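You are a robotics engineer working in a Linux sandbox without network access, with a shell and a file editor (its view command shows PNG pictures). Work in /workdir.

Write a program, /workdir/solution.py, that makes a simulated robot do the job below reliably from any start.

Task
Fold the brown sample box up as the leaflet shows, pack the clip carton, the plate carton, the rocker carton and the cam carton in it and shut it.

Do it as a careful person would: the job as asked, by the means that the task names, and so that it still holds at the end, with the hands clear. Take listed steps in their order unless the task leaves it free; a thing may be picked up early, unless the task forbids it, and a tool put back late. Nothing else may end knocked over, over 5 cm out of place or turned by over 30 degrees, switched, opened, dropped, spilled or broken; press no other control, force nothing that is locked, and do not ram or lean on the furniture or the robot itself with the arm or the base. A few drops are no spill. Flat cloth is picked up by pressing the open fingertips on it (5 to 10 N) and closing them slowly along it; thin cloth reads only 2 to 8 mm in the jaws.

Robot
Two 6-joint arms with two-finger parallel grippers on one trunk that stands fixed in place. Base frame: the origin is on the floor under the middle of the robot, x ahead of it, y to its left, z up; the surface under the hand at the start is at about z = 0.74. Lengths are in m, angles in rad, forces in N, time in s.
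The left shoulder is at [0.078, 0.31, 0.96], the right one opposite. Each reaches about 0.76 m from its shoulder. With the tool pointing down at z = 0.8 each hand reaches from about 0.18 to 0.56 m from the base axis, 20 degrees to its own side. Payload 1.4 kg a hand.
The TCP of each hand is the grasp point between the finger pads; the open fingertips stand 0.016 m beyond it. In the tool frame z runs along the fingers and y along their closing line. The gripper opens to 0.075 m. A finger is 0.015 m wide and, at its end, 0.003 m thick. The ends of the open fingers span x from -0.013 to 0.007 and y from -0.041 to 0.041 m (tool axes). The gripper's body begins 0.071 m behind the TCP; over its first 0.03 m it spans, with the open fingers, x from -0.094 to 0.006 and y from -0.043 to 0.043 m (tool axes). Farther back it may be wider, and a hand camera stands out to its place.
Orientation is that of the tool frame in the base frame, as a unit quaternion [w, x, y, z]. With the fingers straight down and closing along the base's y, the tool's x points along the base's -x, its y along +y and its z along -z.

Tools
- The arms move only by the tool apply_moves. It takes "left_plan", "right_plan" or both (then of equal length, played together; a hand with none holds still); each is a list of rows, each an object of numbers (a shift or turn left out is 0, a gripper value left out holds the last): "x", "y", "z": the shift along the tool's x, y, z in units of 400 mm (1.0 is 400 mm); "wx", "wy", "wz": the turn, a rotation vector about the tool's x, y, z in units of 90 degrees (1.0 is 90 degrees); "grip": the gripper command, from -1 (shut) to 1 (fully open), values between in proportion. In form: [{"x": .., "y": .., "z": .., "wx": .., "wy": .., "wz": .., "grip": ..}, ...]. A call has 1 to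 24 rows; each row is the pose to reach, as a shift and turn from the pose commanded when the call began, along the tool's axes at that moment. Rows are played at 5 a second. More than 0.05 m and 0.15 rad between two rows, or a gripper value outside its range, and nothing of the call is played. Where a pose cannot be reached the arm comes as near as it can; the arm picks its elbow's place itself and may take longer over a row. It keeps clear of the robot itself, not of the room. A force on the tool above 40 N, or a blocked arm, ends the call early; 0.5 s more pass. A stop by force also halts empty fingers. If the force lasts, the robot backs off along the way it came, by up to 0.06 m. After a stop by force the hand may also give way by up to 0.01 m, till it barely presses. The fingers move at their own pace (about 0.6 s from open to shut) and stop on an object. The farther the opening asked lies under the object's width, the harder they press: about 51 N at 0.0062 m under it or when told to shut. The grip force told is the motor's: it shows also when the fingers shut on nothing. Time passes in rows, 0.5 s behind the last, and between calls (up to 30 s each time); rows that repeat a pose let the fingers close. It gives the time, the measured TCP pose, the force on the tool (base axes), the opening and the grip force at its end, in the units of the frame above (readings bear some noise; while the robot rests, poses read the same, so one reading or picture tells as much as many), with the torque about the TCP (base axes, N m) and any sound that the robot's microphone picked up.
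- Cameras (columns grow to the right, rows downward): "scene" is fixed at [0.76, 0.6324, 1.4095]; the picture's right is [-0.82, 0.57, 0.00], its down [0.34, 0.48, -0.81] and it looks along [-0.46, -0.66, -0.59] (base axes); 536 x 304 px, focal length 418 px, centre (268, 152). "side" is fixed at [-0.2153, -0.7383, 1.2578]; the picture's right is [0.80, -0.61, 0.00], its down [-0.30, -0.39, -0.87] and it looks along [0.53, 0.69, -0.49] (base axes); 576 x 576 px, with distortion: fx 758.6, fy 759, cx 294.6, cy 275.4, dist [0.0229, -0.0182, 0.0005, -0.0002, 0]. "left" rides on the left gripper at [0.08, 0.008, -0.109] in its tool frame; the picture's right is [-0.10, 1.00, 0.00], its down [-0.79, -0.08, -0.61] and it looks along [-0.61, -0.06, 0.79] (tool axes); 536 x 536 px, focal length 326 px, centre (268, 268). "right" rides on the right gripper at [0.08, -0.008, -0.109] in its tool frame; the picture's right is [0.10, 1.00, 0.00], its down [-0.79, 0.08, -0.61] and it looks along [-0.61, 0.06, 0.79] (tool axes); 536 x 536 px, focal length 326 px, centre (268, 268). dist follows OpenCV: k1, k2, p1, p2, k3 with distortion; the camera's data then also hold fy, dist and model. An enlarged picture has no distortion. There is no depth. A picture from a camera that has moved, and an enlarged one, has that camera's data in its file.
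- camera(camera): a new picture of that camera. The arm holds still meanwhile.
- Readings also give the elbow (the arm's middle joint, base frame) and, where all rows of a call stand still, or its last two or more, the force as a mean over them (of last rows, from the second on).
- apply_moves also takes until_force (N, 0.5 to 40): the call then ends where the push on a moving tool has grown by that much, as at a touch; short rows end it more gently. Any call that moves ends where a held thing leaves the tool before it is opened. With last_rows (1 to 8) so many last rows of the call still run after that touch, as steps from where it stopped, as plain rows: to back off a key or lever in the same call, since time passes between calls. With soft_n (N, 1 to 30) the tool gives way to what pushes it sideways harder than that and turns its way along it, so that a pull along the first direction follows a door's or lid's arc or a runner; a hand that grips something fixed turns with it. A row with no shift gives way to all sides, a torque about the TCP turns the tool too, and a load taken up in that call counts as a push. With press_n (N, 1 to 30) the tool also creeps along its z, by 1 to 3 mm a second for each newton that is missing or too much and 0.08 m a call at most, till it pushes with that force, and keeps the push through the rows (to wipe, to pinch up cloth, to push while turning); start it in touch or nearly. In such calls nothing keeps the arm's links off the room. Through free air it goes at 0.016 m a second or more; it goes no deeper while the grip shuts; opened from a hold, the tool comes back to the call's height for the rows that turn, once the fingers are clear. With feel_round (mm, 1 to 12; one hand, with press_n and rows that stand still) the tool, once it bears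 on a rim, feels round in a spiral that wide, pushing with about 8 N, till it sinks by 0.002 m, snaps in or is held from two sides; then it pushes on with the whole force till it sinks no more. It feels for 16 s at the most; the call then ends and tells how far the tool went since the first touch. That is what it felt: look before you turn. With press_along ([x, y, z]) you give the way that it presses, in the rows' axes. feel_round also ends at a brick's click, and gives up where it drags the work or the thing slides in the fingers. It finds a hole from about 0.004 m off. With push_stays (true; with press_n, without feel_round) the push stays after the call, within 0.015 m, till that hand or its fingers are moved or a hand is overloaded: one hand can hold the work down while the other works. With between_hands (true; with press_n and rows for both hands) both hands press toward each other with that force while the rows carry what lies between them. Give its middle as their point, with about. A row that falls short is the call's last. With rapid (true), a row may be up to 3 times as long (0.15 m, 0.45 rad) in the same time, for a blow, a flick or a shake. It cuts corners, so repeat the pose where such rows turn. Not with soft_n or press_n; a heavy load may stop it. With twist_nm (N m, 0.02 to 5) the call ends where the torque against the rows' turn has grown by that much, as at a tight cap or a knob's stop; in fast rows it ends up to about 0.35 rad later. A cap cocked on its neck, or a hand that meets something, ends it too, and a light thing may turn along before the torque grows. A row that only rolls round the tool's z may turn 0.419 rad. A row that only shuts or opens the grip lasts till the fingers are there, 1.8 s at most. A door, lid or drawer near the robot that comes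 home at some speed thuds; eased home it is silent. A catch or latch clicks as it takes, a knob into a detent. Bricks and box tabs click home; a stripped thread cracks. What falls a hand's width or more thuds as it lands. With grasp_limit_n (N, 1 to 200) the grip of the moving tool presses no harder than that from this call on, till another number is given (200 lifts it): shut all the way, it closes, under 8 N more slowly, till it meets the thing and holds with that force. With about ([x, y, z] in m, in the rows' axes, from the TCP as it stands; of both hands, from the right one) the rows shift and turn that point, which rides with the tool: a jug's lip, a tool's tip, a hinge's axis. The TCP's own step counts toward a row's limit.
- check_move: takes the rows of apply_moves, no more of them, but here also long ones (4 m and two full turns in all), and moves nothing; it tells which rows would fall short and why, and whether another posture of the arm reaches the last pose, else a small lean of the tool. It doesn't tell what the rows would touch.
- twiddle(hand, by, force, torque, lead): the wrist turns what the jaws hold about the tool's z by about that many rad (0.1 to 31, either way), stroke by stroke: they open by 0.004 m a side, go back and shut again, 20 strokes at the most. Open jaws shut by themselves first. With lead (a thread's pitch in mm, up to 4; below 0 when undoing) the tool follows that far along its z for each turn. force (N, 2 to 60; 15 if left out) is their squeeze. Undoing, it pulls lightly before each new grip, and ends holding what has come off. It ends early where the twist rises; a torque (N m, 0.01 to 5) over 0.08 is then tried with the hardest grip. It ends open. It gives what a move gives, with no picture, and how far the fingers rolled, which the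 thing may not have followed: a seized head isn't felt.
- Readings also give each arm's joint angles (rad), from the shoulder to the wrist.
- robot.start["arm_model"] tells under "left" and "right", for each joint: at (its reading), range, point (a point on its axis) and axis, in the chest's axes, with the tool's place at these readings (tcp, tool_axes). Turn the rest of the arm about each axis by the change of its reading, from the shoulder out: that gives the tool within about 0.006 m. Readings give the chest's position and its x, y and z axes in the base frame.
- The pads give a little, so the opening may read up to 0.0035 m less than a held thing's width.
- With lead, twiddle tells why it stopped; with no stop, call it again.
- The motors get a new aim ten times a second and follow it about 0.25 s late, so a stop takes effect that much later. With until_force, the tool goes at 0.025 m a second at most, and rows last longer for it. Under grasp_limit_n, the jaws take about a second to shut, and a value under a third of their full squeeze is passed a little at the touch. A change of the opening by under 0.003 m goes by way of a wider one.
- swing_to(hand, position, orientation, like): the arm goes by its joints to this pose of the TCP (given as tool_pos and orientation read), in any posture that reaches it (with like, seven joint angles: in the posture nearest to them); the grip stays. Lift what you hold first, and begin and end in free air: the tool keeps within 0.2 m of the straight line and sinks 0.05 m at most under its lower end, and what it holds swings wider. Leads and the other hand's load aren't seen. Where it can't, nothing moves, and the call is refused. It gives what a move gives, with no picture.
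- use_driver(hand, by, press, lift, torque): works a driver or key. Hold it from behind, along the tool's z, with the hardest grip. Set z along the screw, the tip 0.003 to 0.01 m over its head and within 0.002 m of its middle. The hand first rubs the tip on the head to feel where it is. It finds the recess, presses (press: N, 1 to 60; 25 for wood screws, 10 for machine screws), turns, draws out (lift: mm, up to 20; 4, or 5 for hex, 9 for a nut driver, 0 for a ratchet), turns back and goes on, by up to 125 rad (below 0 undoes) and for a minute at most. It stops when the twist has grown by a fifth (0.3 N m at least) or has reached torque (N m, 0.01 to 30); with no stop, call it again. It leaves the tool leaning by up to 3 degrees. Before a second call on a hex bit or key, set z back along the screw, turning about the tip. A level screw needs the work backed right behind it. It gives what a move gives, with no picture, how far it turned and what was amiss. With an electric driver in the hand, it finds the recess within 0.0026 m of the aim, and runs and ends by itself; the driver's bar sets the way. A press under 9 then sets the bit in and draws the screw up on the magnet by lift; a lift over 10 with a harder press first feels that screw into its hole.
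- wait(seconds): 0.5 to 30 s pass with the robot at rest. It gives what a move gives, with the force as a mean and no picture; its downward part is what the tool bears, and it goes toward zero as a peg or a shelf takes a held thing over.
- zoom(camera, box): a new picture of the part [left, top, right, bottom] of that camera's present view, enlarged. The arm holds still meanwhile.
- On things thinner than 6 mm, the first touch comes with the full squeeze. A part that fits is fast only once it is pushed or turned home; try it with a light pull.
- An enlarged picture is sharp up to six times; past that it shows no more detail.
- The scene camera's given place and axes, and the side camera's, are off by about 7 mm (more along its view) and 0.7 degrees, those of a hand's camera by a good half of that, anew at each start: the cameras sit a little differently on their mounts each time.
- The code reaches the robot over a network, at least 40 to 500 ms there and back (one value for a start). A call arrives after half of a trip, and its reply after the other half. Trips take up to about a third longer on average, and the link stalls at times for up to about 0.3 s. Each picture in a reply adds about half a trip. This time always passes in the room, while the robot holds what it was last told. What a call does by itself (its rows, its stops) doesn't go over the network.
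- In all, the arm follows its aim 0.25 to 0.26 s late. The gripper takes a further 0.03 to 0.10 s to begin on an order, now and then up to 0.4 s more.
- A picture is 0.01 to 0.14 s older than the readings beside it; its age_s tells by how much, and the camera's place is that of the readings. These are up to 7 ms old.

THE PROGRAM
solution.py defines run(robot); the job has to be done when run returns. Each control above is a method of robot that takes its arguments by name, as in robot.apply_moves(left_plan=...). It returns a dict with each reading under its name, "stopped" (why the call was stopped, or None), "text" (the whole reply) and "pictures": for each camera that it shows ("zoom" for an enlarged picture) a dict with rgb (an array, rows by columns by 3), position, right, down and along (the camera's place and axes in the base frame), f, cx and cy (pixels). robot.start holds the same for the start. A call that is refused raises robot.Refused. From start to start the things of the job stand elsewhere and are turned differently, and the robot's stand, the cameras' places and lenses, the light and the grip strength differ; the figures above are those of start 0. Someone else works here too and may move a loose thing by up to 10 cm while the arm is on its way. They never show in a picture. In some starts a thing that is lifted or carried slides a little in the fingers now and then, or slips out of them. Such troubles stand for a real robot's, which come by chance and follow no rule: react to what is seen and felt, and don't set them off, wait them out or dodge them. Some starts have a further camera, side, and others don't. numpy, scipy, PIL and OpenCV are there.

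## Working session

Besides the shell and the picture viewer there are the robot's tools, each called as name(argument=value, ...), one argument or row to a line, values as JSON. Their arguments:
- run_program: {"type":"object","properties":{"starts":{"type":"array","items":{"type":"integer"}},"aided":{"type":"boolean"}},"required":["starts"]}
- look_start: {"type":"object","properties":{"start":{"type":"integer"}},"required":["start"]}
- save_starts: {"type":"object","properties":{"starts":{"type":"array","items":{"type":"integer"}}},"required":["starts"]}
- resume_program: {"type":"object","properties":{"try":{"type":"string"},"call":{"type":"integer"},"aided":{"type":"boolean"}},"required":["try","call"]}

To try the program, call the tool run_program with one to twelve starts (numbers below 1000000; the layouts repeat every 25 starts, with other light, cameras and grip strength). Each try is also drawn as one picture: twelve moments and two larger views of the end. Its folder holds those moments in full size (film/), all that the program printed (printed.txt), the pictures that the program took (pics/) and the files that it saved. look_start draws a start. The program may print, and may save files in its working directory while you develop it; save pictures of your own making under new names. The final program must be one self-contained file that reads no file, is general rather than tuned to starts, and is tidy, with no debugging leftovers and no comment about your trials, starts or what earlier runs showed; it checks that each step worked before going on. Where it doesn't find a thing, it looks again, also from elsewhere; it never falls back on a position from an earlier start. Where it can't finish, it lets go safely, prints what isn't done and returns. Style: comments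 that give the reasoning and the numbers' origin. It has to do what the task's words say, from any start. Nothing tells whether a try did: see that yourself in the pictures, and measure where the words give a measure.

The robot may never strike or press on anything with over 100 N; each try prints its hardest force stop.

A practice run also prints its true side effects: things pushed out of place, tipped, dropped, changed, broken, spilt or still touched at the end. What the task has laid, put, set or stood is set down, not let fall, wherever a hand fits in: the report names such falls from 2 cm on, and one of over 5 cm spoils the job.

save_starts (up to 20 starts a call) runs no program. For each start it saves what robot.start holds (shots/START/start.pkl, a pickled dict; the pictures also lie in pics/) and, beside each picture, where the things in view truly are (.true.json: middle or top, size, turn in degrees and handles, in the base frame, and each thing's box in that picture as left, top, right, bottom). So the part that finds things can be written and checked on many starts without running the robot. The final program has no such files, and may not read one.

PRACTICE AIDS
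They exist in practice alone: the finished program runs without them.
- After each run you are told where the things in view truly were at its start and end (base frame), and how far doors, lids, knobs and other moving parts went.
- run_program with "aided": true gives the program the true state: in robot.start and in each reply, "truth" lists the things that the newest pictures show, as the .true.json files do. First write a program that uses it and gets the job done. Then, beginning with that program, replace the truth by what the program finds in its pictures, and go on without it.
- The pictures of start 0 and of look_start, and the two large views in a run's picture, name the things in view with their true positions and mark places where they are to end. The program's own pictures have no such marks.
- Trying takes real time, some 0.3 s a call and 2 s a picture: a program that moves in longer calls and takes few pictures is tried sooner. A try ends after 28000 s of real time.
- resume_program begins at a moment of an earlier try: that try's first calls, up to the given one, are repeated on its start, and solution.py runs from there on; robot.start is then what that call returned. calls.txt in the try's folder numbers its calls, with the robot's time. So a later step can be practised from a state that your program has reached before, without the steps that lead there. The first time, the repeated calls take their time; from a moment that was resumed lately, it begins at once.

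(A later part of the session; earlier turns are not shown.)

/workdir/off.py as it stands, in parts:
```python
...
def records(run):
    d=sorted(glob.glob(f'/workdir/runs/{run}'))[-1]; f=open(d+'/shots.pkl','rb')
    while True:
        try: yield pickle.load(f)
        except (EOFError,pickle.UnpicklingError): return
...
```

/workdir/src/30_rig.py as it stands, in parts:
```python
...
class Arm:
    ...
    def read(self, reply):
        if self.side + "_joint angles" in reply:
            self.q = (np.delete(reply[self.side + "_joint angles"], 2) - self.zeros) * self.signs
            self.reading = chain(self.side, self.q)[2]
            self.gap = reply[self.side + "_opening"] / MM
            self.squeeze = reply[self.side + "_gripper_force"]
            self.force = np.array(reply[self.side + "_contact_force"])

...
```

```bash
cd /workdir && cat src/50_steps.py | head -400
```

```text
# ---------------------------------------------------------------- the folding steps

def stays(bent):
    """Where a crease comes to rest after it was bent so far: it gives back 24 degrees and a good quarter of the rest."""
    return max(0.0, 0.73 * (bent - 24))


def jaw_axes(out, sense, tilt, lean):
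    """Tool axes for jaws that close across a crease. out leads from the inner finger to the outer one; tilt
    raises the outer finger; lean turns the hand about the closing line, toward its camera."""
    y, z = sense * (out * cos(tilt) + Z * sin(tilt)), out * sin(tilt) - Z * cos(tilt)
    return np.array([np.cross(y, z), y, z]).T @ rot(-Y * lean * DEG)


class Step:
    """A piece of work on the box: its folds before, those that change, the ways to do it and the help it needs."""

    moves = np.eye(4)[None]  # where the step takes its keys along to, in the box frame
    keeps_off = BEHIND_FINGERS  # the balls that must not meet the box
    final = True  # whether it is to take its panel all the way
    sprung = {}  # where the card springs back to if it doesn't catch

    def __init__(self, name, folds, result, choice, helps=()):
        self.name, self.folds, self.result, self.choice, self.helps = name, dict(folds), result, choice, helps

    def ways(self, *styles):
        return Choice([self.way(*style)._replace(style=style) for style in itertools.product(*styles)])


class Pinch(Step):
    """Bend a panel at the blank's rim with one hand.

    The inner fingertip pins the blank behind the crease while the outer one presses on the panel's edge.
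    Tilting the hand about the inner tip then lifts the edge by friction. From a panel that already stands
    high enough, shutting the jaws goes on to fold it over. A flat panel takes three pinches.
    """

    PRESS = 22  # N; with less the inner tip slides

    def __init__(self, folds, name):
        panel, angle, crease = PANELS[name], max(0, folds[name]), PANELS[name].crease
        if name == "inner wall":
            angle, crease = angle + folds["wall top"], PANELS["wall top"].crease
        self.out, self.length, self.angle = panel.out, panel.edge - crease, angle
        self.middle = panel.out * crease + (-205 * Y if "wing" in name else 0)
        self.rise = self.length * sin(angle)
        self.inset = min(31 if angle < 10 else 52, FULL_GAP - 5 - self.length * cos(angle))
        self.tilt = 30 if angle > 10 or self.length > 40 else 27
        # From a lower start the edge meets the rubber pad too squarely to slide along it.
        self.folding = angle > 29 and name != "inner wall"
        self.bent = self.tilt + self.span(self.tilt)[0]
        self.final = name == "inner wall" or self.folding and (self.inset >= 42 or "flap" in name)
        if self.folding:
            # A short inset leaves the fingertip no lever. At 135 degrees a side's ears run into the blank.
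            # The flap has to stay springy, since only its push on the inner wall keeps the lid shut.
            self.bent = 105 if "flap" in name else 125 if self.inset < 42 else 152 if "side" in name else 178
        ways = self.ways((1, -1), (0, 8, 16))
        result = {name: min(stays(135) if "side" in name else 90, stays(self.bent))}
        super().__init__(name, folds, {"wall top": 16} if name == "inner wall" else result, ways)

    def span(self, tilt):
        """The angle between panel and closing line, and the opening, while the edge sticks to the finger."""
        steep = math.asin(min(0.9, (self.rise + self.inset * sin(tilt)) / self.length)) / DEG
        steep = max(steep, self.angle)
        return steep, self.length * cos(steep) + self.inset * cos(tilt)

    def way(self, sense, lean):
        def at(tilt, gap, press=0, grip=None, pull=0, share=0, height=CARD):
            tip = np.array([7 if lean else 0, -sense * gap / 2, TIP])
            return key(jaw_axes(self.out, sense, tilt, lean), tip, self.middle - self.inset * self.out + height * Z,
                       gap, grip, -press * Z - pull * self.out, tip + share * sense * gap * Y)

        # At a flat panel the outer tip goes down onto the table, a card's thickness lower, and bears some of the press.
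        low, share = (-2.3, 0.12) if self.angle < 10 else (0, 0)
        first, last = self.span(0)[1], self.span(self.tilt)[1]
        # The jaws squeeze by being told to shut farther. A steep panel would give way to that, and the inner tip be wrenched along.
        farther = 20 if self.angle < 55 else 4
        phases = {
            "above": [at(low, FULL_GAP, height=70)],
            "near": [at(low, FULL_GAP, height=max(15, self.rise + 10))],
            "press": [at(low, FULL_GAP), at(low, FULL_GAP, 6, share=share), at(low, FULL_GAP, self.PRESS, share=share)],
            "grip": [at(low, gap, self.PRESS, share=share) for gap in np.arange(70, first, -5)]
            + [at(low, first, self.PRESS, first - farther / 2, 3, share)] * 3,
            "lift": [at(tilt, self.span(tilt)[1], self.PRESS, self.span(tilt)[1] - farther, 5 - 5 * tilt / self.tilt)
                     for tilt in np.linspace(low + 5, self.tilt, 6)],
        }
        if self.folding:
            # Once the panel lies flat on the outer finger, that finger's tip goes round the crease with it.
            def beyond(angle, pull):
                radius = self.inset * sin(self.tilt)
                ahead, up = self.inset + radius * cos(angle), radius * sin(angle)
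                gap = math.hypot(ahead, up)
                return at(math.atan2(up, ahead) / DEG, gap, self.PRESS, gap - 2, pull, -0.3 * cos(angle))

            shutting = np.linspace(last - 15, self.inset * cos(self.tilt), 4)
            fold = [at(self.tilt, gap, self.PRESS, gap - 3, 5) for gap in shutting]
            fold += [beyond(angle, 6 * sin(angle)) for angle in np.linspace(90 + self.tilt, self.bent, 5)]
            phases["fold"] = fold + fold[-1:] * 7 + [at(self.tilt, gap, self.PRESS) for gap in (last - 10, last, last + 5)]
        phases["open"] = [at(self.tilt, FULL_GAP, self.PRESS / 2)]
        phases["leave"] = [at(self.tilt, FULL_GAP, height=15), at(10, FULL_GAP, height=75)]
        return Way(phases, lean * 4e-4)

    def run(self, hands):
        hands.go("near")
        hands.go("press", 5)
        # A flat edge needs a hard squeeze to stick to the finger; later on that would only shift the blank.
        hands.go("grip", 40, grasp_limit_n=18 if self.angle < 10 else 9)
        hands.go("lift", 40)
        if self.folding:
            hands.go("fold", 40, grasp_limit_n=20)
        hands.go("open", 6)
        hands.go("leave")


@functools.lru_cache
def holds(ear):
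    """Ways to grip an ear's side at its other end and to press it on the table."""
    away, across, ways = -PANELS[ear].out, PANELS[PANELS[ear].parent].out, []
    for sense, lean in itertools.product((1, -1), (-15, 0, 15, 28, 40)):
        R = rot(np.cross(Z, across) * Ear.SIDE_LEAN * DEG) @ facing(bearing(sense * away), lean, bearing(away))
        fingers = (finger_points(R, 3, 22) - (0, 0, TIP)) @ R.T
        place = (64 - (fingers @ away).max()) * away + (HALF_BASE + 2.5) * across + 25 * Z
        wide, shut = (key(R, (0, 0, TIP), place, *jaws) for jaws in ((40,), (3, 0, -8 * Z)))
        ways.append(Way({"above": [raised(wide, 60)], "down": [shut]}, abs(lean) * 1e-4))
    return Choice(ways)


class Ear(Step):
    """Sweep an ear round with the shut fingers. The other hand holds the side, which is limp and would only tip."""

    SIDE_LEAN = 6  # degrees outward, which keeps the ear's lower edge off the blank
    HEIGHT = 18  # of the fingertips

    def __init__(self, folds, name):
        panel = PANELS[name]
        self.along, self.across = panel.out, PANELS[panel.parent].out
        self.corner = (HALF_BASE + 3) * self.across + panel.crease * self.along
        self.radius, self.first = panel.edge - panel.crease - 18, min(folds[name], 80) - 22
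        # A back ear has to rest quite square, or the back wall jams under it; for that it is laid flat on its side.
        # A front ear that rests beyond square would be in the inner wall's way.
        self.last = 172 if "back" in name else 150
        ways = self.ways(range(0, 360, 45), [(0, 0), *itertools.product((20, 35), range(0, 360, 45))])
        result = {name: 92 if "back" in name else 85, panel.parent: folds[panel.parent]}
        super().__init__(name, folds, result, ways, [Help(holds(name), None, [folds], BEHIND_FINGERS)])

    def ray(self, angle):
        return self.along * cos(angle) - self.across * sin(angle)

    def way(self, camera_side, leaning):
        R = facing(camera_side, *leaning)
        tip, points = lowest_corner(R, 4), finger_points(R, 4, WALL + 3 - self.HEIGHT)

        def at(angle, push=0):
            ahead = self.ray(angle + 90)
            touch = foremost(points, ahead @ R)
            place = self.corner + self.radius * self.ray(angle) - CARD / 2 * ahead + (self.HEIGHT + (touch - tip) @ R[2]) * Z
            return key(R, touch, place, 4, force=push * ahead)

        sweep = [at(angle, 1.5) for angle in np.linspace(self.first + 22, self.last, 11)]
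        # Fingers that pass close to the ear's crease catch on the side's end.
        clear = min(np.hypot(*(apply(k.T, points * MM) / MM - self.corner).T[:2]).min() for k in sweep[2:8])
        return Way({
            "above": [raised(at(self.first), 60)],
            "down": [at(self.first)],
            "sweep": sweep + [at(self.last, 2.5)] * 4,
            "leave": [at(140), at(115), raised(at(100), 60)],
        }, leaning[0] * 2e-4 + abs(heading(camera_side) @ self.across) * 0.003 + max(0, 22 - clear) * 1e-3)

    def run(self, hands):
        hands.go("down", 15)
        hands.go("sweep", 6)
        hands.go("leave", 15)


class Roll(Step):
    """Raise the front wall, roll the inner wall over the ears and press it home, while the other hand pins the base.

    The shut fingers get under the inner wall's lifted edge and take it up. Then the jaws open, the
    inner tip pushing the inner wall down while the outer one backs the front wall, and shut on both.
    """

    REACH = 36  # mm from the inner wall's crease to the fingertip; with less, the wall top would bend instead
    sprung = {"front wall": 50, "wall top": 38, "inner wall": 68}

    def __init__(self, folds):
        self.wall, self.bent = folds["front wall"], folds["wall top"] + folds["inner wall"]
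        self.fresh = self.wall < 30 or self.bent < 80  # else it has been rolled before, and did not lock
        # N outward: a front wall that is pushed past square wedges the sides and the ears under the inner wall.
        self.pull = 1.5 if self.fresh else -3
        ways = self.ways((1, -1), (5, 15, 28), (-35, -25), (48, 20, -35))
        result = {name: 90 for name in PANELS if "front" in name or "side" in name or name in self.sprung}
        styles = itertools.product((-130, -110, -90, -70, -50, 50, 70, 90, 110, 130), range(-45, 46, 15), (-62, 62))
        seats = [self.seating(*style) for style in styles]
        shapes = [folds] + [{**FLAT, "front wall": 92, "wall top": top} for top in (30, 60, 90)]
        helps = [Help(pins(((0, -30, CARD), (0, -15, CARD)), 18), None, shapes), Help(Choice(seats), ["held"], [FLAT])]
        super().__init__("front wall", {**folds, **dict.fromkeys(self.sprung, 0)}, result, ways, helps)

    @staticmethod
    def seating(camera_side, lean, x):
        """A way to press on the wall's top. The fingertips' long side lies across it, so that they can't miss it,
        and dips by 10 degrees toward the inner wall, so that this takes the force."""
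        R = facing(camera_side, lean, 0)
        dip = 10 * DEG - math.atan(R[2, 0] / R[1, 0])
        return pressing(rot(X * dip) @ R, (0, 0, TIP), (x, HALF_BASE - 5, WALL + 4), 30, abs(lean) * 2e-4 + abs(dip) * 0.01)

    def way(self, sense, lean, under, aside):
        def at(ahead, height, tilt, gap=3, force=(0, 0), grip=None):
            return key(jaw_axes(Y, sense, tilt, lean), (7, -sense * gap / 2, TIP), (-sense * aside, HALF_BASE + ahead, height),
                       gap, grip, (0, *force))

        def beneath(wall, bent, reach):
            """Where the fingertip is when its back bears the inner wall; wall and wall top measure 52 mm."""
            ahead, height, _ = 52 * heading(wall) + reach * heading(wall + bent) + 3 * heading(wall + bent - 90)
            return ahead, max(height + CARD / 2, 4)

        def rising(wall, bent, reach, gap, push=2.5):
            """The inner wall gives by 18 degrees under the push; the fingertip trails, so it aims well inside the edge."""
            ahead, height = beneath(wall, max(bent, self.bent + min(18, wall - self.wall)), reach)
            return at(ahead, height, under, gap, push * unit((-height, ahead)))

        def rolled(angle, press, short=0):
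            """The inner tip on the inner wall, which points so far below the level; the outer tip stays put."""
            ahead, height = -4 - self.REACH * cos(angle) - 4 * sin(angle), 54 - (self.REACH + 4) * sin(angle)
            gap = math.hypot(2 - ahead, height - 20)
            return at(ahead, height, math.atan2(20 - height, max(2 - ahead, 25)) / DEG, gap, (self.pull * cos(angle), -press), gap - short)

        if self.fresh:
            start = beneath(self.wall - 12, self.bent, 32)
            down = at(max(beneath(self.wall, self.bent, WALL)[0] + 14, start[0]), start[1], under)
            # The jaws open wide early, so that the outer tip comes at the front wall from outside and not from above.
            raising = [at(*start, under)] + [rising(wall, 0, 21, np.interp(wall, (25, 65), (3, FULL_GAP)))
                                             for wall in np.linspace(self.wall, 82, 10)]
            over = [rising(87, 58, 26, FULL_GAP, 3), rising(87, 76, 31, 62, 3), at(-34, 58, under, 50, (0, -4))]
        else:
            # The inner wall is now too limp to lift by, so the outer tip stands the wall up.
            down, raising = at(-20, 64, -35, FULL_GAP), [at(-45, 70, -35, FULL_GAP, (-2.5, 0)), at(-59, 77, -35, FULL_GAP, (-5, 0))]
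            over = [at(-34, 66, -40, 48, (-5, 0))] * 6 + [at(-29, 50, -35, 39, (-4, -2))] * 2
        return Way({
            "above": [raised(down, 65)],
            "down": [down],
            "raise": raising,
            "over": over,
            "tuck": [at(-35, 54, -30, 50, (self.pull, -4)), *[at(-38, 42, -30, 50, (self.pull, -5))] * 2],
            "close": [rolled(30, 6), rolled(40, 7)],
            "push": [rolled(50, 8, 3), rolled(60, 8, 4), rolled(60, 8, 4)],
            "shut": [rolled(75, 8, 6), rolled(90, 8, 10), rolled(90, 8, 12), rolled(90, 8, 12)],
            "held": [at(-8.5, 22, 3, 10, (0, -4), 0)] * 2,
            "eased": [at(-13.5, 22, 3, 15)] * 5,
            "open": [at(-40, 22, 0, FULL_GAP)],
            "leave": [at(-40, 50, 0, FULL_GAP), at(-20, 100, 0, FULL_GAP)],
        }, abs(lean - 15) * 2e-4 + (under + 35) * 3e-4)

    def run(self, hands):
        hands.go("down", grasp_limit_n=25)
        hands.go("raise", 10)
        hands.go("over", 8)
        hands.expect_at("over", 18)
        for _ in range(3 * self.fresh):
            hands.go("tuck", 5)
            hands.expect_at("tuck", 23)
            hands.go("close", 4, grasp_limit_n=10)
            if hands.miss("close")[2] < 13:
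                break
            self.pull += 1
            hands.revise()
        for _ in range(3):
            hands.go("push", 4, grasp_limit_n=25)
            hands.go("shut", 4, grasp_limit_n=200)
            if hands.miss("shut")[2] < 12:
                break
        for aside in (0, -3, 3, 0):
            if not hands.clicked:
                self.seat(hands, aside)
        hands.dismiss("open", "leave")
        hands.go("open", 6, grasp_limit_n=25)
        hands.go("leave")

    def seat(self, hands, aside):
        """The tabs only click into their slots under some 35 N from above, and while the jaws squeeze lightly."""
        hands.let_up()
        for squeeze in (25, 9):
            hands.go("held", 4, grasp_limit_n=squeeze)
        hands.expect_gap(6, 22)
        hands.frame = hands.frame @ pose(p=(hands.miss("held")[1] + aside) * MM * Y)  # the jaws tell where the wall is
        hands.press(1)
        for force in (12, 18):
            if not hands.clicked:
                hands.bear_down(hands.side, force)
        hands.go("eased", 5)
        if not hands.clicked:
            hands.bear_down(hands.helper, 36)


def lid_point(back, lid, along, inward=0.0):
    """Where a point lies (y, z in mm) that is so far along the lid from its crease and so far off its inner face."""
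    total = back + lid
    return np.array([-HALF_BASE - WALL * cos(back) - along * cos(total) + inward * sin(total),
                     CARD / 2 + WALL * sin(back) + along * sin(total) + inward * cos(total)])


class LiftLid(Step):
    """Lift the lid by a wing, held so lightly that it swivels between the pads, so that it stays off the table."""

    UP = 68

    def __init__(self, folds):
        self.back = folds["back wall"]
        ways = self.ways((1, -1), (90, -90), (18, 30))
        shapes = [{**folds, "back wall": up} for up in (0, 10, 20, 30, self.UP + 5)]
        helps = [Help(pins(((-30, 15, CARD), (30, 15, CARD)), 18), None, shapes)]
        super().__init__("back wall", folds, {"back wall": 20}, ways, helps)

    def way(self, wing, camera_side, lean):
        def at(angle, gap, pull=0):
            R = facing(camera_side, lean * angle / self.UP, 90)
            return key(R, (0, 0, 8), (wing * 72.3, *lid_point(angle, 0, 95, 22)), gap, gap if gap > 3 else 0,
                       pull * (Z * cos(angle) + Y * sin(angle)))

        return Way({
            "above": [raised(at(self.back, 45), 60)],
            "down": [at(self.back, 45)],
            "grip": [at(self.back, 3)] * 3,
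            "lift": [at(angle, 3, 2) for angle in np.linspace(self.back + 5, self.UP, 9)] + [at(self.UP, 3, 2)] * 10,
            "lower": [at(angle, 3) for angle in np.linspace(self.UP - 8, 25, 4)],
            "open": [at(25, 45)],
            "leave": [raised(at(25, 45), 55)],
        }, lean * 2e-4)

    def run(self, hands):
        hands.go("down")
        hands.go("grip", 6, grasp_limit_n=10)
        hands.go("lift")
        hands.go("lower")
        hands.go("open", 10)
        hands.go("leave")


class Shut(Step):
    """Stand the back wall up and lay the lid over, its wings inside the sides and its flap inside the inner wall.

    The flap stands out too far to go in by itself. So while the rear fingertip takes the lid down, the front one
    pushes the flap back, and no farther than need be: only its spring against the inner wall keeps the lid shut.
    """

    sprung = {"back wall": 52, "lid": 54, "lid flap": 45}
    HALF_SHUT = {"back wall": 90, "lid": 54}

    def __init__(self, folds):
        self.back, self.lid, self.flap = folds["back wall"], folds["lid"], folds["lid flap"]
        self.along, self.push = 109, 3.0  # mm from the lid's crease to the rear fingertip, and N on the flap
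        # From the flap's crease to the front fingertip, which slides up a flat flap; the rest goes in ahead of it.
        self.reach = 22 + 0.6 * np.clip(56 - self.flap, 0, 15)
        # The light box would slide and tip, so the other hand holds it down: first by a side's top edge, with
        # the fingertips' long side across it so that they can't miss it, and then by an end of the front wall.
        styles = itertools.product((-25, 0, 25), (0, 180), (25, 34, 43, 55), (-HALF_BASE, HALF_BASE), (35, 50))
        rim = [pressing(facing(turn + flip, lean, turn + 90), lowest_corner(facing(flip, lean, 90), 4), (x, y, WALL + 1.5), 13, y * 1e-4)
               for turn, flip, lean, x, y in styles]
        ends = []
        for end, camera_side, lean, aside in itertools.product((-1, 1), range(0, 360, 15), (20, 32, 42, 54), (0, 30, 60, 90)):
            R = facing(camera_side, lean, 90 - end * aside)
            toward_flap = ((lowest_corner(R, 4) - finger_points(R, 4, 15)) @ R[0] * end).max()
            ends.append(pressing(R, lowest_corner(R, 4), (end * 67, HALF_BASE - 3, WALL + 3), 20, toward_flap * 1e-3 + abs(R[2, 0]) * 0.01))
        shapes = [{**folds, **self.HALF_SHUT}]
        helps = [Help(Choice(rim), ("above", "down", "raise", "wings"), shapes, BEHIND_FINGERS),
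                 Help(Choice(ends), ("lower", "catch", "curl", "tuck", "enter"), shapes, BEHIND_FINGERS)]
        result = {"lid": 90, "back wall": 90, "lid flap": 85}
        super().__init__("lid", {**folds, **result}, result, self.ways((1, -1), (5, 20, 30), (-40, -20)), helps)

    def way(self, sense, lean, under):
        def cage(back, lid, push, depth=25, off=2, gap=60):
            """The lid's end with its flap loosely between the jaws, its edge on the rear finger's pad."""
            total = back + lid
            R = jaw_axes(-Y, sense, np.clip(total - 105, under, 0), lean)
            return key(R, (0, sense * (gap / 2 - off), TIP - depth), (0, *lid_point(back, lid, LID)), gap,
                       force=push * (Y * sin(total) + Z * cos(total)))

        def on_top(lid, press, pull=0, tilt=0, gap=FULL_GAP, along=self.along):
            """The rear fingertip on the lid. Under a pull the back wall leans until the wings meet the ears."""
            leaning = 6 * (pull > 0)
            return key(jaw_axes(-Y, sense, tilt, lean), (7, sense * gap / 2, TIP), (0, *lid_point(90 - leaning, lid + leaning, along, -2)),
                       gap, force=-press * Z - pull * Y)

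        def roof(lid, flap, press=1.8, pull=0, along=self.along):
            """The front fingertip on the flap, too."""
            ahead = LID - along + self.reach * cos(flap) + 2 * sin(flap)
            inward = 2 + self.reach * sin(flap) - 2 * cos(flap)
            return on_top(lid, press, pull, math.atan2(inward, ahead) / DEG + lid - 90, math.hypot(ahead, inward), along)

        def behind(back, push, off=0):
            """The shut fingers on the lid, close to its crease."""
            return key(jaw_axes(-Y, sense, -45, lean), (7, 0, TIP), (0, *lid_point(back, self.lid, 12, -4 - off)), 4,
                       force=push * (Y * sin(back + 25) + Z * cos(back + 25)))

        # The wings only get past the back ears while the back wall is pushed quite upright.
        if self.lid < 25:
            above = raised(cage(self.back, self.lid, 0, -45, 15, FULL_GAP), 25)
            down = [cage(self.back, self.lid, 0, depth, 15, FULL_GAP) for depth in (-25, 25)]
            raising = [cage(angle, self.lid, 1.3) for angle in np.linspace(self.back, 90, 9)]
            raising += [cage(90, 10, 1.8), cage(90, 18, 1.8, gap=66), on_top(24, 1, -1.8, along=114)]
            wings = [on_top(lid, 2.4 * sin(lid), -0.8 - 1.4 * cos(lid)) for lid in (30, 38, 46, 54, 60)]
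```

```bash
cd /workdir && sed -n 400,610p src/50_steps.py; grep -n "def \|^class " src/60_sight.py src/62_track.py
```

```text
            wings = [on_top(lid, 2.4 * sin(lid), -0.8 - 1.4 * cos(lid)) for lid in (30, 38, 46, 54, 60)]
        else:
            # A lid that has sprung open again is bent already. Pushed at its end, it would come down too early.
            above, down = raised(behind(self.back, 0, 35), 45), [behind(self.back, 0, 12)]
            raising = [behind(angle, push) for angle, push in np.linspace((self.back, 1), (90, 3.5), 6)]
            wings = [on_top(60, press, -0.9 * press, -40, gap, along)
                     for press, gap, along in np.linspace((3.5, 4, 25), (2, FULL_GAP, 109), 6)]
        slid = self.along - 8  # the rear tip slides back as the flap gives
        return Way({
            "above": [above],
            "down": down,
            "raise": raising,
            "wings": wings,
            "lower": [on_top(66, 2, -0.5, -15)],
            "catch": [roof(66, flap) for flap in np.linspace(self.flap - 15, 72, 4)],
            "curl": [roof(66, 94, 2.5, self.push, slid)] * 3,
            "tuck": [roof(lid, 94, 3.3, self.push, slid) for lid in (70, 75, 80, 80, 80)],
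            "enter": [roof(81, 86, 3.5, 0.5, slid), on_top(83, 3.5, 0.1, 5, 59, slid), on_top(84, 3.5, 0.1, -8, 68, slid)],
            # The front tip lands on the wall's top, which keeps the lid from being pushed in too deep.
            "home": [on_top(90, 5, 0, -2, 56, slid)] * 5,
            "leave": [on_top(90, 0, 0, -2, 56, slid), raised(on_top(90, 0, along=70), 90), raised(on_top(90, 0, along=30), 160)],
        }, lean * 2e-4 + (under + 40) * 3e-4)

    def run(self, hands):
        hands.expect_at("down", 22, helping=True)
        hands.go("down", 15)
        hands.go("raise", 15)
        hands.go("wings", 6, grasp_limit_n=15)
        hands.expect_at("wings", 18)
        self.along += hands.miss("wings") @ (0, sin(60), cos(60))
        hands.revise()
        hands.go("lower", 6)
        hands.mover.scene.folds.update(self.HALF_SHUT)
        hands.press(1)
        hands.expect_at("down", 28, helping=True)
        hands.go("catch", 6)
        self.insist(hands, "curl", lambda ahead, high: ahead > 3)
        self.insist(hands, "tuck", lambda ahead, high: ahead > -4 and high > 5)
        hands.go("enter", 6)
        hands.dismiss("home", "leave")
        hands.go("home", 6)
        hands.go("leave")

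    def insist(self, hands, phase, is_short):
        """Push ever harder on the flap for as long as the hand stops short."""
        for _ in range(5):
            hands.go(phase, 6)
            if not is_short(*hands.miss(phase)[1:]):
                break
            self.push += 1
            hands.revise()


# ---------------------------------------------------------------- moving things

class Carry(Step):
    """Take a carton from one pose to another, both in the box frame."""

    def __init__(self, folds, name, source, target):
        self.source, self.target = source, target
        super().__init__(name, folds, {}, self.ways((0, 90, 180, 270), (0, 180), (-45, -15, 0, 15, 30, 45)))

    def way(self, turn, flip, lean):
        width = CARTON[0 if turn % 180 else 1]

        def at(carton, yaw, gap, grip=None, press=0):
            return key(carton[:3, :3] @ facing(yaw, lean), (0, 0, TIP - 6), apply(carton, 11 * MM * Z) / MM, gap, grip, -press * Z)

        take, put = at(self.source, turn, width, 0), at(self.target, turn + flip, width, 0)
        wide, loose = at(self.source, turn, width + (12 if lies_inside(self.source) else 20)), at(self.target, turn + flip, width + 7)
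        return Way({
            "above": [raised(wide, 70)],
            "down": [wide],
            "grip": [take] * 3,
            "lift": [raised(take, 75)],
            "over": [raised(put, 75)],
            "near": [raised(put, 30)],
            "lower": [raised(put, 8), at(self.target, turn + flip, width, 0, 2)],
            "open": [loose],
            "leave": [raised(loose, 70)],
        }, abs(lean) * 2e-4 + (0.015 if turn % 180 else 0))

    def run(self, hands):
        self.source = hands.carton
        hands.revise()
        hands.go("above")
        hands.go("down", 15)
        hands.expect_at("down", 11)
        hands.go("grip", 6, grasp_limit_n=25)
        hands.go("lift", 15)
        hands.expect_gap(CARTON[1] - 5)
        try:
            hands.swing("over")
            self.set_down(hands)
        except Setback:
            if hands.rig.arms[hands.side].holds_carton:
                hands.frame = hands.mover.scene.box
                hands.swing("lift")
                hands.go("grip", 8)
            raise
        hands.go("open")
        hands.go("leave", 15)

    def set_down(self, hands):
        hands.expect_gap(CARTON[1] - 5)
        if lies_inside(self.target):
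            view, held = hands.eyes.picture(hands.side), inv(hands.plan.way.phases["grip"][0].T) @ self.source
            hands.frame = pose(p=-slip_of(view, self.name, held)) @ hands.eyes.box_from(view)
        try:
            hands.go("near", 12)
            hands.expect_gap(CARTON[1] - 5)
            hands.make_up_for("near")
            hands.go("lower", 8)
            hands.expect_at("lower", 12)
        except Setback:
            hands.go("over", 15)
            raise


class Drag(Step):
    """Draw a carton that is too far off to be gripped nearer, under the fingertips of the outstretched hand."""

    keeps_off = ALL_BALLS

    def __init__(self, folds, name, source, spot, box):
        self.source, self.target, self.box = source, pose(source[:3, :3], (*spot[:2], source[2, 3])), box
        self.moves = np.array([np.eye(4), self.target @ inv(source)])
        ways = self.ways(SIDES, (-12, 0, 12), (-105, -85, -65, 65, 85, 105), (30, 41, 55, 60, 64), (7, 5))
        super().__init__(name, folds, {}, ways)

    def way(self, side, aside, camera_side, lean, press):
        home = bearing(apply(inv(self.box), ARM_BASE[side]) - self.source[:3, 3])
        R = facing(home + aside + camera_side, lean, home + aside)
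        return pressing(R, lowest_corner(R, 4), self.source[:3, 3] / MM + CARTON[2] * Z, press, lean * 1e-4 + (7 - press) * 0.001, Z)

    def run(self, hands):
        hands.frame = hands.frame @ pose(p=(hands.carton - self.source)[:3, 3])
        hands.drag()


class Slide(Step):
    """Slide the blank over the table under a fingertip of each hand: the pads grip card twice as well as the table does."""

    keeps_off = ALL_BALLS

    def __init__(self, folds, move):
        self.moves = np.array([np.eye(4), move])
        # The arms trail by some millimetres, so only fingertips that are far apart can turn the blank.
        front, rear = ((145, 100), (-150, -95, -215, -40)) if folds["front wall"] + folds["wall top"] < 8 else ((20, -25), (-150, -215))
        front, rear = (pins(tuple((0, y, CARD) for y in ys), 9) for ys in (front, rear))
        super().__init__("box", folds, {}, front, [Help(rear, None, [folds])])

    def run(self, hands):
        hands.drag()


class Shift(Step):
    """Slide the box over the table, held by a side that stands. A squeeze on the front wall would lift its tabs out."""

    STANDING = 58

    def __init__(self, folds, move):
        self.moves, self.folds = np.array([np.eye(4), move]), folds
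        sides = [name for name in ("left side", "right side") if folds[name] > self.STANDING]
        super().__init__("box", folds, {}, self.ways(sides, (-25, 0, 25), (1, -1), (0, 15, 30)))

    def way(self, side, along, sense, lean):
        out, angle = PANELS[side].out, self.folds[side]
        up, opening = (31, 24) if is_locked(self.folds) else (25, 32)  # the inner finger has to miss any cartons
        place = (HALF_BASE + up * cos(angle)) * out + along * Y + (CARD / 2 + up * sin(angle)) * Z
        wide, shut = (key(jaw_axes(out, sense, angle - 90, lean), (0, 0, TIP), place, *gap) for gap in ((opening,), (3, 0)))
        return Way({"above": [raised(wide, 60)], "down": [wide], "grip": [shut] * 3, "leave": [wide] * 3 + [raised(wide, 60)]},
                   lean * 2e-4)

    def run(self, hands):
        hands.go("down", 15)
        hands.go("grip", 6, grasp_limit_n=25)
        hands.take_along({hands.side: hands.plan.way.phases["grip"][0]})
        hands.go("leave", 10)


def next_fold(folds, slack):
    """The leaflet's next step for a box that is folded so far; None once it is shut.

    slack tells for each panel how many degrees it may stay short, since it has not got further in earlier tries.
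    """
    def short(wanted):
        return next((name for name, angle in wanted.items() if folds[name] < angle - slack[name]), None)

    if folds["back wall"] < 12:
        if max(folds[name] for name in PANELS if "ear" in name) < 25 and (name := short({"right side": 77, "left side": 77})):
            return Pinch(folds, name)
        if name := short({"left back ear": 85, "right back ear": 85}):
            return Ear(folds, name)
    if folds["front wall"] < 15:
        if name := short({"left front ear": 74, "right front ear": 74}):
            return Ear(folds, name)
        if folds["front wall"] + folds["wall top"] + folds["inner wall"] < 15 - slack["inner wall"] / 1.5:
            return Pinch(folds, "inner wall")
    if not is_locked(folds):
        return Roll(folds)
    if folds["back wall"] < 12:
        name = short({"right lid wing": 83, "left lid wing": 83, "lid flap": 57})
        return Pinch(folds, name) if name else LiftLid(folds)
    return None if is_shut(folds) else Shut(folds)


def agenda(folds, slack):
    """All the steps that are left, if each goes as planned."""
    step = next_fold(folds, slack)
    return [step] + agenda({**folds, **step.result}, slack) if step else []
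src/60_sight.py:10:def ramp(values, low, high):
src/60_sight.py:14:def sample(image, pixels):
src/60_sight.py:18:def fill(mask, pixels, value=1):
src/60_sight.py:24:def sum_over(mask, image):
src/60_sight.py:28:class View:
src/60_sight.py:31:    def __init__(self, arm, other, picture):
src/60_sight.py:46:    def ridges(self):
src/60_sight.py:51:    def coloured(self, carton):
src/60_sight.py:55:    def hulls(self):
src/60_sight.py:58:    def past(self, plates, point):
src/60_sight.py:64:    def sees(self, points):
src/60_sight.py:68:    def pixels(self, points):
src/60_sight.py:71:    def unhidden(self, other):
src/60_sight.py:88:    def silhouette(self, solids, fine=1):
src/60_sight.py:95:    def covered(self, evidence, solids):
src/60_sight.py:99:    def offset(self, solids, reach):
src/60_sight.py:105:    def match(self, box, folds, reach, shift=0):
src/60_sight.py:128:def rim_points(box, folds):
src/60_sight.py:132:def misfit(views, matches, points):
src/60_sight.py:138:def adjust(residuals, start, expected, spread, scale):
src/60_sight.py:157:def calibrate(arms, views, matches, box, scale):
src/60_sight.py:159:    def residuals(numbers):
src/60_sight.py:181:def from_above(views, image_of, height=0.0):
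src/60_sight.py:189:def cells_of(points):
src/60_sight.py:194:def footprint(solids):
src/60_sight.py:201:def distance_to(mask):
src/60_sight.py:205:def patches_of(mask, cells):
src/60_sight.py:211:def find_box(views, folds, yaws):
src/60_sight.py:223:class Unknown:
src/60_sight.py:228:    def distance(points):
src/60_sight.py:233:class Ground:
src/60_sight.py:238:    def __init__(self, views, box, own_things):
src/60_sight.py:259:    def foot_of(cells, box):
src/60_sight.py:269:    def on_table(self, points):
src/60_sight.py:273:    def clearance(self, points):
src/60_sight.py:277:    def distance(self, points):
src/60_sight.py:301:def climb(score, start, steps, rounds):
src/60_sight.py:311:def hulls_of(mask):
src/60_sight.py:319:def fit_carton(views, name, near, panels, posture):
src/60_sight.py:321:    def corners(place, swollen=1):
src/60_sight.py:324:    def score(place):
src/60_sight.py:345:def slip_of(view, name, held):
src/60_sight.py:353:def spots_of(views, name):
src/60_sight.py:359:def find_carton(views, name, panels, near=None):
src/62_track.py:5:def make_panel_map():
src/62_track.py:16:def panel_at(points):
src/62_track.py:21:def cut_points(name):
src/62_track.py:32:class Shape:
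src/62_track.py:35:    def __init__(self, numbers):
src/62_track.py:40:    def placed(self, points):
src/62_track.py:44:    def cuts(self):
src/62_track.py:47:    def cuts_in(self, view):
src/62_track.py:59:    def likeness(self, view, with_cuts=True):
src/62_track.py:68:    def doubt(self, view):
src/62_track.py:76:    def match_cuts(self, view, reach):
src/62_track.py:87:def numbers_of(box, folds):
src/62_track.py:91:def refine(views, numbers, spread, reaches):
src/62_track.py:93:    def residuals(values):
src/62_track.py:110:def likeness(views, numbers, with_cuts=True):
src/62_track.py:115:def scanned(views, numbers, *names, step=4):
src/62_track.py:125:def fit_shape(views, guesses, unsure):
src/62_track.py:127:    def doubt(numbers):
src/62_track.py:131:    def placed(numbers):
src/62_track.py:132:        def moved(by):
src/62_track.py:137:    def roughly(numbers):
```

```bash
cd /workdir && sed -n 1,104p src/60_sight.py; sed -n 283,369p src/60_sight.py; cat t70.py t71.py; cat off.py | head -70
```

```text
# ---------------------------------------------------------------- pictures

# Colours are told apart by two ratios that shade leaves alone: warm is ln(red / blue), and green is
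# ln(green) less the mean of the other two. Both count from the blue table's, which takes a camera's cast out.
# Grey is then 0.35 warm and the card 0.8; the floor is as warm as the card, but 0.1 less green.
GREY = 0.35
FINGERTIP_ROW, PALM_ROW = 215, 380  # where the hand begins in its own camera's pictures


def ramp(values, low, high):
    return np.clip((values - low) / (high - low), 0, 1)


def sample(image, pixels):
    return ndimage.map_coordinates(image, [pixels[..., 1], pixels[..., 0]], order=1, output=np.float32)


def fill(mask, pixels, value=1):
    """Paint the convex hull of some pixels."""
    hull = cv2.convexHull(np.clip(pixels * 16, -1e6, 1e6).round().astype(np.int32))
    cv2.fillConvexPoly(mask, hull, value, shift=4)


def sum_over(mask, image):
    return cv2.mean(image, mask)[0] * cv2.countNonZero(mask)


class View:
    """A picture from a hand's camera, with the joint angles at which it was taken."""

    def __init__(self, arm, other, picture):
        self.arm, self.q, self.camera = arm, arm.q, arm.camera_pose(arm.q)
        red, green, blue = cv2.split(np.log(cv2.GaussianBlur(picture["rgb"].astype(np.float32), (0, 0), 0.8) + 6))
        colours = np.array([red - blue, green - (red + blue) / 2, (red + green + blue) / 3])
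        palm = np.median(colours[:, 440:500, 150:400], axis=(1, 2))
        table = np.abs(colours[0] - palm[0] + 0.42) < 0.2
        reference = np.median(colours[:, table], axis=1) if table.sum() > 5000 else palm + (-GREY, 0.04, 1)
        self.warm, self.green, self.light = colours - reference[:, None, None].astype(np.float32)
        self.free = self.unhidden(other)
        card = ramp(self.warm, 0.5, 0.65) * ramp(self.warm, 1.5, 1.3) * ramp(abs(self.green - 0.04), 0.12, 0.08)
        self.card = (2 * card - 1) * self.free
        self.table = (abs(self.warm) < 0.17) & (abs(self.green) < 0.07) & (self.light > -0.9)
        self.label = (self.warm > 0.15) & (self.warm < 0.6) & (abs(self.green + 0.03) < 0.15)

    def ridges(self):
        """How sharply the light changes: above 0 at a cut edge of the card, which shows its dark flutes."""
        steepness = np.sqrt(cv2.GaussianBlur(np.square(np.gradient(self.light)).sum(0), (0, 0), 1.8))
        return (1.5 * np.tanh((steepness / 0.08) ** 1.5 / 1.5) - 0.4) * cv2.erode(self.free, np.ones((5, 5)))

    def coloured(self, carton):
        return CARTON_COLOURS[carton](self.warm, self.green) & (self.free > 0)

    def hulls(self):
        return {carton: hulls_of(self.coloured(carton)) for carton in CARTON_COLOURS}

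    def past(self, plates, point):
        """1 where neither the robot nor any of these plates stands before a point's surroundings."""
        ends = np.array([self.camera[:3, 3], point])
        before = [corners for corners in plates if np.prod((ends - corners[0]) @ (corners[len(corners) // 2] - corners[0])) < 0]
        return self.free * (1 - self.silhouette(before))

    def sees(self, points):
        pixels, depths = self.arm.project(self.camera, points)
        return (sample(self.free, pixels) > 0.99) & (depths > 0.05) & (unit(self.camera[:3, 3] - points)[:, 2] > 0.45)

    def pixels(self, points):
        return self.arm.project(self.camera, points)[0]

    def unhidden(self, other):
        """1 where the robot doesn't hide the table."""
        free, own = np.ones(self.warm.shape, np.uint8), self.arm.balls
        free[PALM_ROW:] = 0
        ring = np.array([heading(angle)[:2] for angle in range(0, 360, 30)])
        blots = [(own[finger], RADII[finger] + 0.004) for finger in np.arange(FINGERS.stop).reshape(2, -1)]
        blots += [(centre[None], radius + 0.015) for centre, radius in [*zip(other.balls, RADII), *zip(own[-6:], RADII[-6:])]]
        for centres, radii in blots:
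            pixels, depths = self.arm.project(self.camera, centres)
            if depths.min() > 0.03:
                fill(free, (pixels[:, None] + (self.arm.focal * radii / depths)[:, None, None] * ring).reshape(-1, 2), 0)
        beam = np.array(list(itertools.product(*np.linspace(*BEAM, 12).T)))
        pixels, depths = self.arm.project(self.camera, beam)
        if depths.max() > 0.03:
            fill(free, pixels[depths > 0.03], 0)
        return free

    def silhouette(self, solids, fine=1):
        """A mask of some convex solids, with so many cells to a pixel."""
        mask = np.zeros(np.multiply(self.free.shape, fine), np.uint8)
        for corners in solids:
            fill(mask, (self.pixels(corners) + 0.5) * fine - 0.5)
        return mask

    def covered(self, evidence, solids):
        """The sum of some evidence over what these solids would cover."""
        return sum_over(self.silhouette(solids), evidence)

    def offset(self, solids, reach):
        """By how many pixels, up to reach, the card lies off these solids."""
        padded = np.pad(self.card[::2, ::2], reach // 2)
        scores = cv2.matchTemplate(padded, self.silhouette(solids)[::2, ::2].astype(np.float32), cv2.TM_CCORR)
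        return 2.0 * (np.array(cv2.minMaxLoc(scores)[3]) - reach // 2)

        for foot, length in self.leaflets:
            x, y, _ = np.moveaxis(apply(inv(foot), points), -1, 0)
            before = height * sin(self.LEAFLET_LEAN) - x * cos(self.LEAFLET_LEAN)
            beside, above = abs(y) - length / 2 - 0.01, height - self.LEAFLET_HEIGHT
            distance = np.minimum(distance, np.maximum.reduce([before, beside, above]))
        return distance


# ---------------------------------------------------------------- the cartons

CARTON_COLOURS = {
    "clip carton": lambda warm, green: (warm > 1.25) & (green > 0.22),  # yellow
    "plate carton": lambda warm, green: (warm < 0.05) & (green < 0.08) & (warm + 2 * green < -0.3),  # blue
    "rocker carton": lambda warm, green: (warm > 0.9) & (green < -0.28),  # red
    "cam carton": lambda warm, green: (warm < 0.5) & (green > 0.17),  # green
}


def climb(score, start, steps, rounds):
    """The numbers near a start that score best, by ever finer steps along each."""
    best, value = np.array(start, float), score(start)
    for fineness in 0.5 ** np.arange(rounds).repeat(2):
        for step in np.vstack([np.diag(steps), -np.diag(steps)]) * fineness:
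            while (better := score(best + step)) > value:
                best, value = best + step, better
    return best, value


def hulls_of(mask):
    """The convex hulls of a mask's patches, with those that nearly touch taken as one."""
    labels, hulls = ndimage.label(ndimage.maximum_filter(mask, 5))[0] * mask, np.zeros(mask.shape, np.uint8)
    for i in np.flatnonzero(np.bincount(labels.ravel())[1:] > 20) + 1:
        fill(hulls, np.argwhere(labels == i)[:, ::-1])
    return hulls


def fit_carton(views, name, near, panels, posture):
    """How well a carton of this colour matches the views near a point (1 at best), and its pose. The panels may hide a part."""
    def corners(place, swollen=1):
        return [apply(on_table(*place), apply(posture, CARTON_CORNERS) * swollen)]

    def score(place):
        return sum(view.covered(image, corners(place)) for view, image in zip(views, evidence))

    views = [view for view in views if view.sees(corners((*near, 0))[0]).mean() > 0.7]
    views = sorted(views, key=lambda view: np.linalg.norm(view.camera[:3, 3] - (*near, TABLE)))[:4]
    if not views:
        return 0.0, None
    hulls, clear = [view.hulls[name] for view in views], [view.past(panels, (*near, TABLE + 0.01)) for view in views]
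    # The label's coloured border is too thin to show from afar, so white beside a hull counts nearly as much.
    # In front of the box, so does all that is bluer than card.
    pale = [view.label | (view.warm < 0.5) & view.silhouette(panels) for view in views]
    evidence = [np.float32(np.where(hull, 1, np.where(likely > sum(view.hulls.values()), 0.8, -1))) * mask
                for view, hull, likely, mask in zip(views, hulls, pale, clear)]
    place, _ = max((climb(score, (*near, yaw), (0.008, 0.008, 12), 5) for yaw in range(0, 180, 45)), key=lambda fit: fit[1])
    area = sum(max(view.covered(mask, corners(place)), view.covered(view.free, corners(place)) * 0.7)
               for view, mask in zip(views, clear)) + 1
    own, around = (sum(view.covered(hull, corners(place, swollen)) for view, hull in zip(views, hulls))
                   for swollen in (1, (1.6, 1.8, 1)))
    return min(score(place) - 2 * (around - own), 1.5 * own) / area, on_table(*place) @ posture


def slip_of(view, name, held):
    """How far a carton has slid along the jaws from its pose in the tool frame. Up to 4 mm are the picture's own error."""
    evidence, tool = np.float32((2.0 * view.hulls[name] - 1) * view.free), view.arm.pose
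    corners, along = apply(tool @ held, CARTON_CORNERS), unit(np.cross(Z, tool[:3, 1]))
    slip = climb(lambda slip: view.covered(evidence, [corners + slip * along]), [0], [0.004], 3)[0]
    return slip * (abs(slip) > 0.004) * along


def spots_of(views, name):
    """Places on the table that show a carton's colour, the nearest to the robot first."""
    likely = ndimage.gaussian_filter(from_above(views, lambda view: view.coloured(name), CARTON[2] / 2 * MM)[0], 3)
    return sorted(CELLS[(likely > 0.1) & (likely == ndimage.maximum_filter(likely, 15))], key=np.linalg.norm)


def find_carton(views, name, panels, near=None):
    """The pose of a carton, wherever these views show it or else near an earlier pose; None if they don't."""
    spots = spots_of(views, name)
    if near is not None:
        spots = [near[:2, 3]] + [spot for spot in spots if np.linalg.norm(spot - near[:2, 3]) < 0.13]
    fits = [fit_carton(views, name, spot, panels, np.eye(4)) for spot in spots]
    score, carton = max(fits + [(0.52, None)], key=lambda fit: fit[0])
    fits = [fit_carton(views, name, spot, panels, posture) for spot in spots for posture in STANDING if near is not None and score < 0.7]
    return max(fits + [(0.85, carton)], key=lambda fit: fit[0])[1]


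exec(open('off.py').read())
run=sys.argv[1]; calls=[int(a) for a in sys.argv[2:]]
ims=[]
for r in records(run):
    if r.get('call') in calls and 'pic' in r:
        im=r['pic']['rgb'][:380,:,::-1].copy(); cv2.putText(im,str(r['call']),(3,370),0,.8,(255,255,255),2); ims.append(im)
sheet(ims,min(len(ims),3),400 if len(ims)>3 else None)
exec(open('off.py').read())
run=sys.argv[1]; name=sys.argv[2]+' carton'; calls=[int(a) for a in sys.argv[3:]]
arms,V,cal=views_of(run,max(calls),min(calls))
ims=[]
for v in V:
    if v.r['call'] not in calls: continue
    r=v.r; panels=folded(r['box'],r['folds']); near=r['cartons'].get(name)
    if near is None: near=last
    last=near
    s,c=fit_carton([v],name,near[:2,3],panels,np.eye(4))
    px=v.pixels(apply(near,CARTON_CORNERS)); x,y=px.mean(0).astype(int)
    sl=np.s_[max(y-50,0):y+50,max(x-50,0):x+50]
    m=v.silhouette([apply(near,CARTON_CORNERS)])>0
    print(r['call'],round(s,2),'warm pct',np.percentile(v.warm[m],[2,10,25,50]),'green',np.percentile(v.green[m&(v.warm<0)],[2,50,98]) if (m&(v.warm<0)).any() else '')
    a=cv2.resize(v.rgb[sl][...,::-1],(200,200)); b=cv2.resize(np.dstack([v.coloured(name)[sl],v.hulls[name][sl]>0,v.label[sl]]).astype(np.uint8)*255,(200,200),interpolation=0)
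    ims.append(np.vstack([a,b]))
sheet(ims,len(ims))
"""offline harness: rebuild views of a run"""
import os
os.environ['OMP_NUM_THREADS']='1'; os.environ['OPENBLAS_NUM_THREADS']='1'
import sys,glob,pickle,time
for f in sorted(glob.glob('/workdir/src/*.py')): exec(compile(open(f).read(),f,'exec'))
np.set_printoptions(precision=3,suppress=True,linewidth=200)
def load(run):
    d=sorted(glob.glob(f'/workdir/runs/{run}*'))[-1]; D=pickle.load(open(d+'/shots.pkl','rb'))
    class R: start=D['start']
    job=Job(R); job.arms=job.mover.arms; views=[]
    for s in D['shots']:
        if s['cam'] not in SIDES or s['zoom']: continue
        for h,a in job.arms.items(): a.reading,a.gap=s['read'][h]; a.q=joints_for(h,a.reading)
        v=View(job.arms[s['cam']],job.arms[OTHER[s['cam']]],s['pic']); v.rgb=s['pic']['rgb']; v.truth=s['truth']; v.t=s['t']; v.shot=s; views.append(v)
    return job,views,D
def draw(v,solids,pts=None,text=''):
    im=(v.rgb[...,::-1]*(0.5+0.5*v.free[...,None])).astype(np.uint8)[:400].copy()
    for c in solids: cv2.polylines(im,[(v.pixels(c[len(c)//2:])*16).astype(np.int32)],True,(0,255,255),1,cv2.LINE_AA,4)
    if pts is not None:
        for p in pts: cv2.circle(im,tuple(p.round().astype(int).tolist()),1,(0,0,255),-1)
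    cv2.putText(im,text,(3,392),0,.7,(255,255,255),2); return im
def sheet(ims,n,w=None):
    if w: ims=[cv2.resize(i,(w,i.shape[0]*w//i.shape[1]),interpolation=cv2.INTER_AREA) for i in ims]
    ims=ims+[ims[0]*0]*(-len(ims)%n); cv2.imwrite('/workdir/v/m.png',np.vstack([np.hstack(ims[i:i+n]) for i in range(0,len(ims),n)]))
def loadcal(run):
    job,views,D=load(run); E,job.scene.box=pickle.load(open(f'/workdir/v/err_{run}.pkl','rb'))
    for h,a in job.arms.items(): a.set_errors(E[h])
    for v in views: v.camera=v.arm.camera_pose(v.q)
    return job,views,D
SURVEYS='054_start4 054_start5 054_start6 054_start9 054_start12 054_start16 054_start18 054_start21 053_start22'.split()
def topmap(views,ground=None,k=2):
    ch=[from_above(views,lambda v:v.rgb[...,c]) for c in (2,1,0)]
    im=np.dstack([m for m,s in ch]).astype(np.uint8)
    im=cv2.resize(im,None,fx=k,fy=k)
    if ground is not None:
        for m,c in ((ground.inside>0,(0,255,0)),(ground.to_clutter==0,(0,0,255))):
            cs,_=cv2.findContours(cv2.resize(m.astype(np.uint8),None,fx=k,fy=k,interpolation=0),cv2.RETR_LIST,cv2.CHAIN_APPROX_NONE); cv2.drawContours(im,cs,-1,c,1)
        for f,L in ground.leaflets: poly(im,apply(f,[(0,-L/2,0),(0,L/2,0),(.03,0,0)]),(255,0,255),k)
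    return im
def poly(im,p,c,k=2): cv2.polylines(im,[(((cells_of(np.array(p))+.5)*k-.5)*16).astype(np.int32)],True,c,1,cv2.LINE_AA,4)
def upright(im,text='',k=2):
    im=im[50*k:220*k,60*k:300*k][::-1,::-1].copy(); cv2.putText(im,text,(3,18),0,.6,(0,255,255),2); return im
def records(run):
    d=sorted(glob.glob(f'/workdir/runs/{run}'))[-1]; f=open(d+'/shots.pkl','rb')
    while True:
        try: yield pickle.load(f)
        except (EOFError,pickle.UnpicklingError): return
def views_of(run,upto=10**9,first=0):
    for r in records(run):
        if r['kind']=='start': arms={h:Arm(h,r['start']) for h in SIDES}
        if r['kind']=='cal': [arms[h].set_errors(r['errors'][h]) for h in SIDES]; cal=r; break
    V=[]
    for r in records(run):
        if r['kind']=='cal' and upto is None: break
        if r['kind']=='shot' and r['call']>=first:
            if upto and r['call']>upto: break
            for h,a in arms.items(): a.q,a.gap=r['read'][h]; a.reading=chain(h,a.q)[2]
            v=View(arms[r['cam']],arms[OTHER[r['cam']]],r['pic']); v.rgb=r['pic']['rgb']; v.r=r; V.append(v)
    return arms,V,cal
def ground_of(run):
    arms,V,cal=views_of(run,None)
    return Ground(V,cal['box'],folded(cal['box'],FLAT)+[apply(c,1.4*CARTON_CORNERS) for c in cal['cartons'].values()])
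```

```bash
cd /workdir && ls runs/081_start439 runs/081_start439/film; awk '/^#876/,/^#898/' runs/081_start439/log.txt | cut -c1-250 | head -40; grep -n "camera" runs/081_start439/calls.txt | sed -n '/^8[7-9]/p' | cut -c1-150
```

```text
runs/081_start439:
calls.txt
film
film.png
log.txt
pics
printed.txt
shots.pkl
solution.py
texts.txt

runs/081_start439/film:
00_0s.png
01_46s.png
02_110s.png
03_184s.png
04_288s.png
05_445s.png
06_700s.png
07_827s.png
08_924s.png
09_1143s.png
10_1482s.png
11_1742s.png
#876 Carry clip l10 cam 132 lean 45>132 x330 | to 480,145,-45
  REPLAN
  => 682,143,-125 {} 
#880 Drag clip l26 cam 49 lean 30>135 x321 | to 525,205,-125
  REPLAN
  => 694,119,-38 {} 
#884 Carry clip l9 cam 123 lean 45>123 x325 | to 480,145,-45
  REPLAN
  => 682,140,45 {} 
#889 Drag clip l26 cam 49 lean 30>135 x320 | to 525,205,45
  REPLAN
  => 694,119,-37 {} 
#893 Carry clip l10 cam 124 lean 45>124 x326 | to 480,145,-45
  REPLAN
  => 666,127,-111 {} 
#898 Carry clip l13 cam 140 lean 45>140 x300 | to 327,77,19
87:87 124.4 s camera
872:872 1577.8 s camera
876:876 1583.1 s camera
880:880 1591.5 s camera
884:884 1599.2 s camera
889:889 1606.6 s camera
893:893 1614.1 s camera
898:898 1621.6 s camera
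```

```bash
cd /workdir && python3 t70.py '081_start439' 798 876 880 884 889 893 898 && python3 - <<'E'
exec(open('off.py').read())
for r in records('081_start439'):
    if r.get('call') in (876,880,884,889,893) and r.get('truth'):
        for t in r['truth']:
            if 'clip' in str(t.get('name')): print(r['call'],t)
E
```

```text
Traceback (most recent call last):
  File "<stdin>", line 5, in <module>
AttributeError: 'str' object has no attribute 'get'
```

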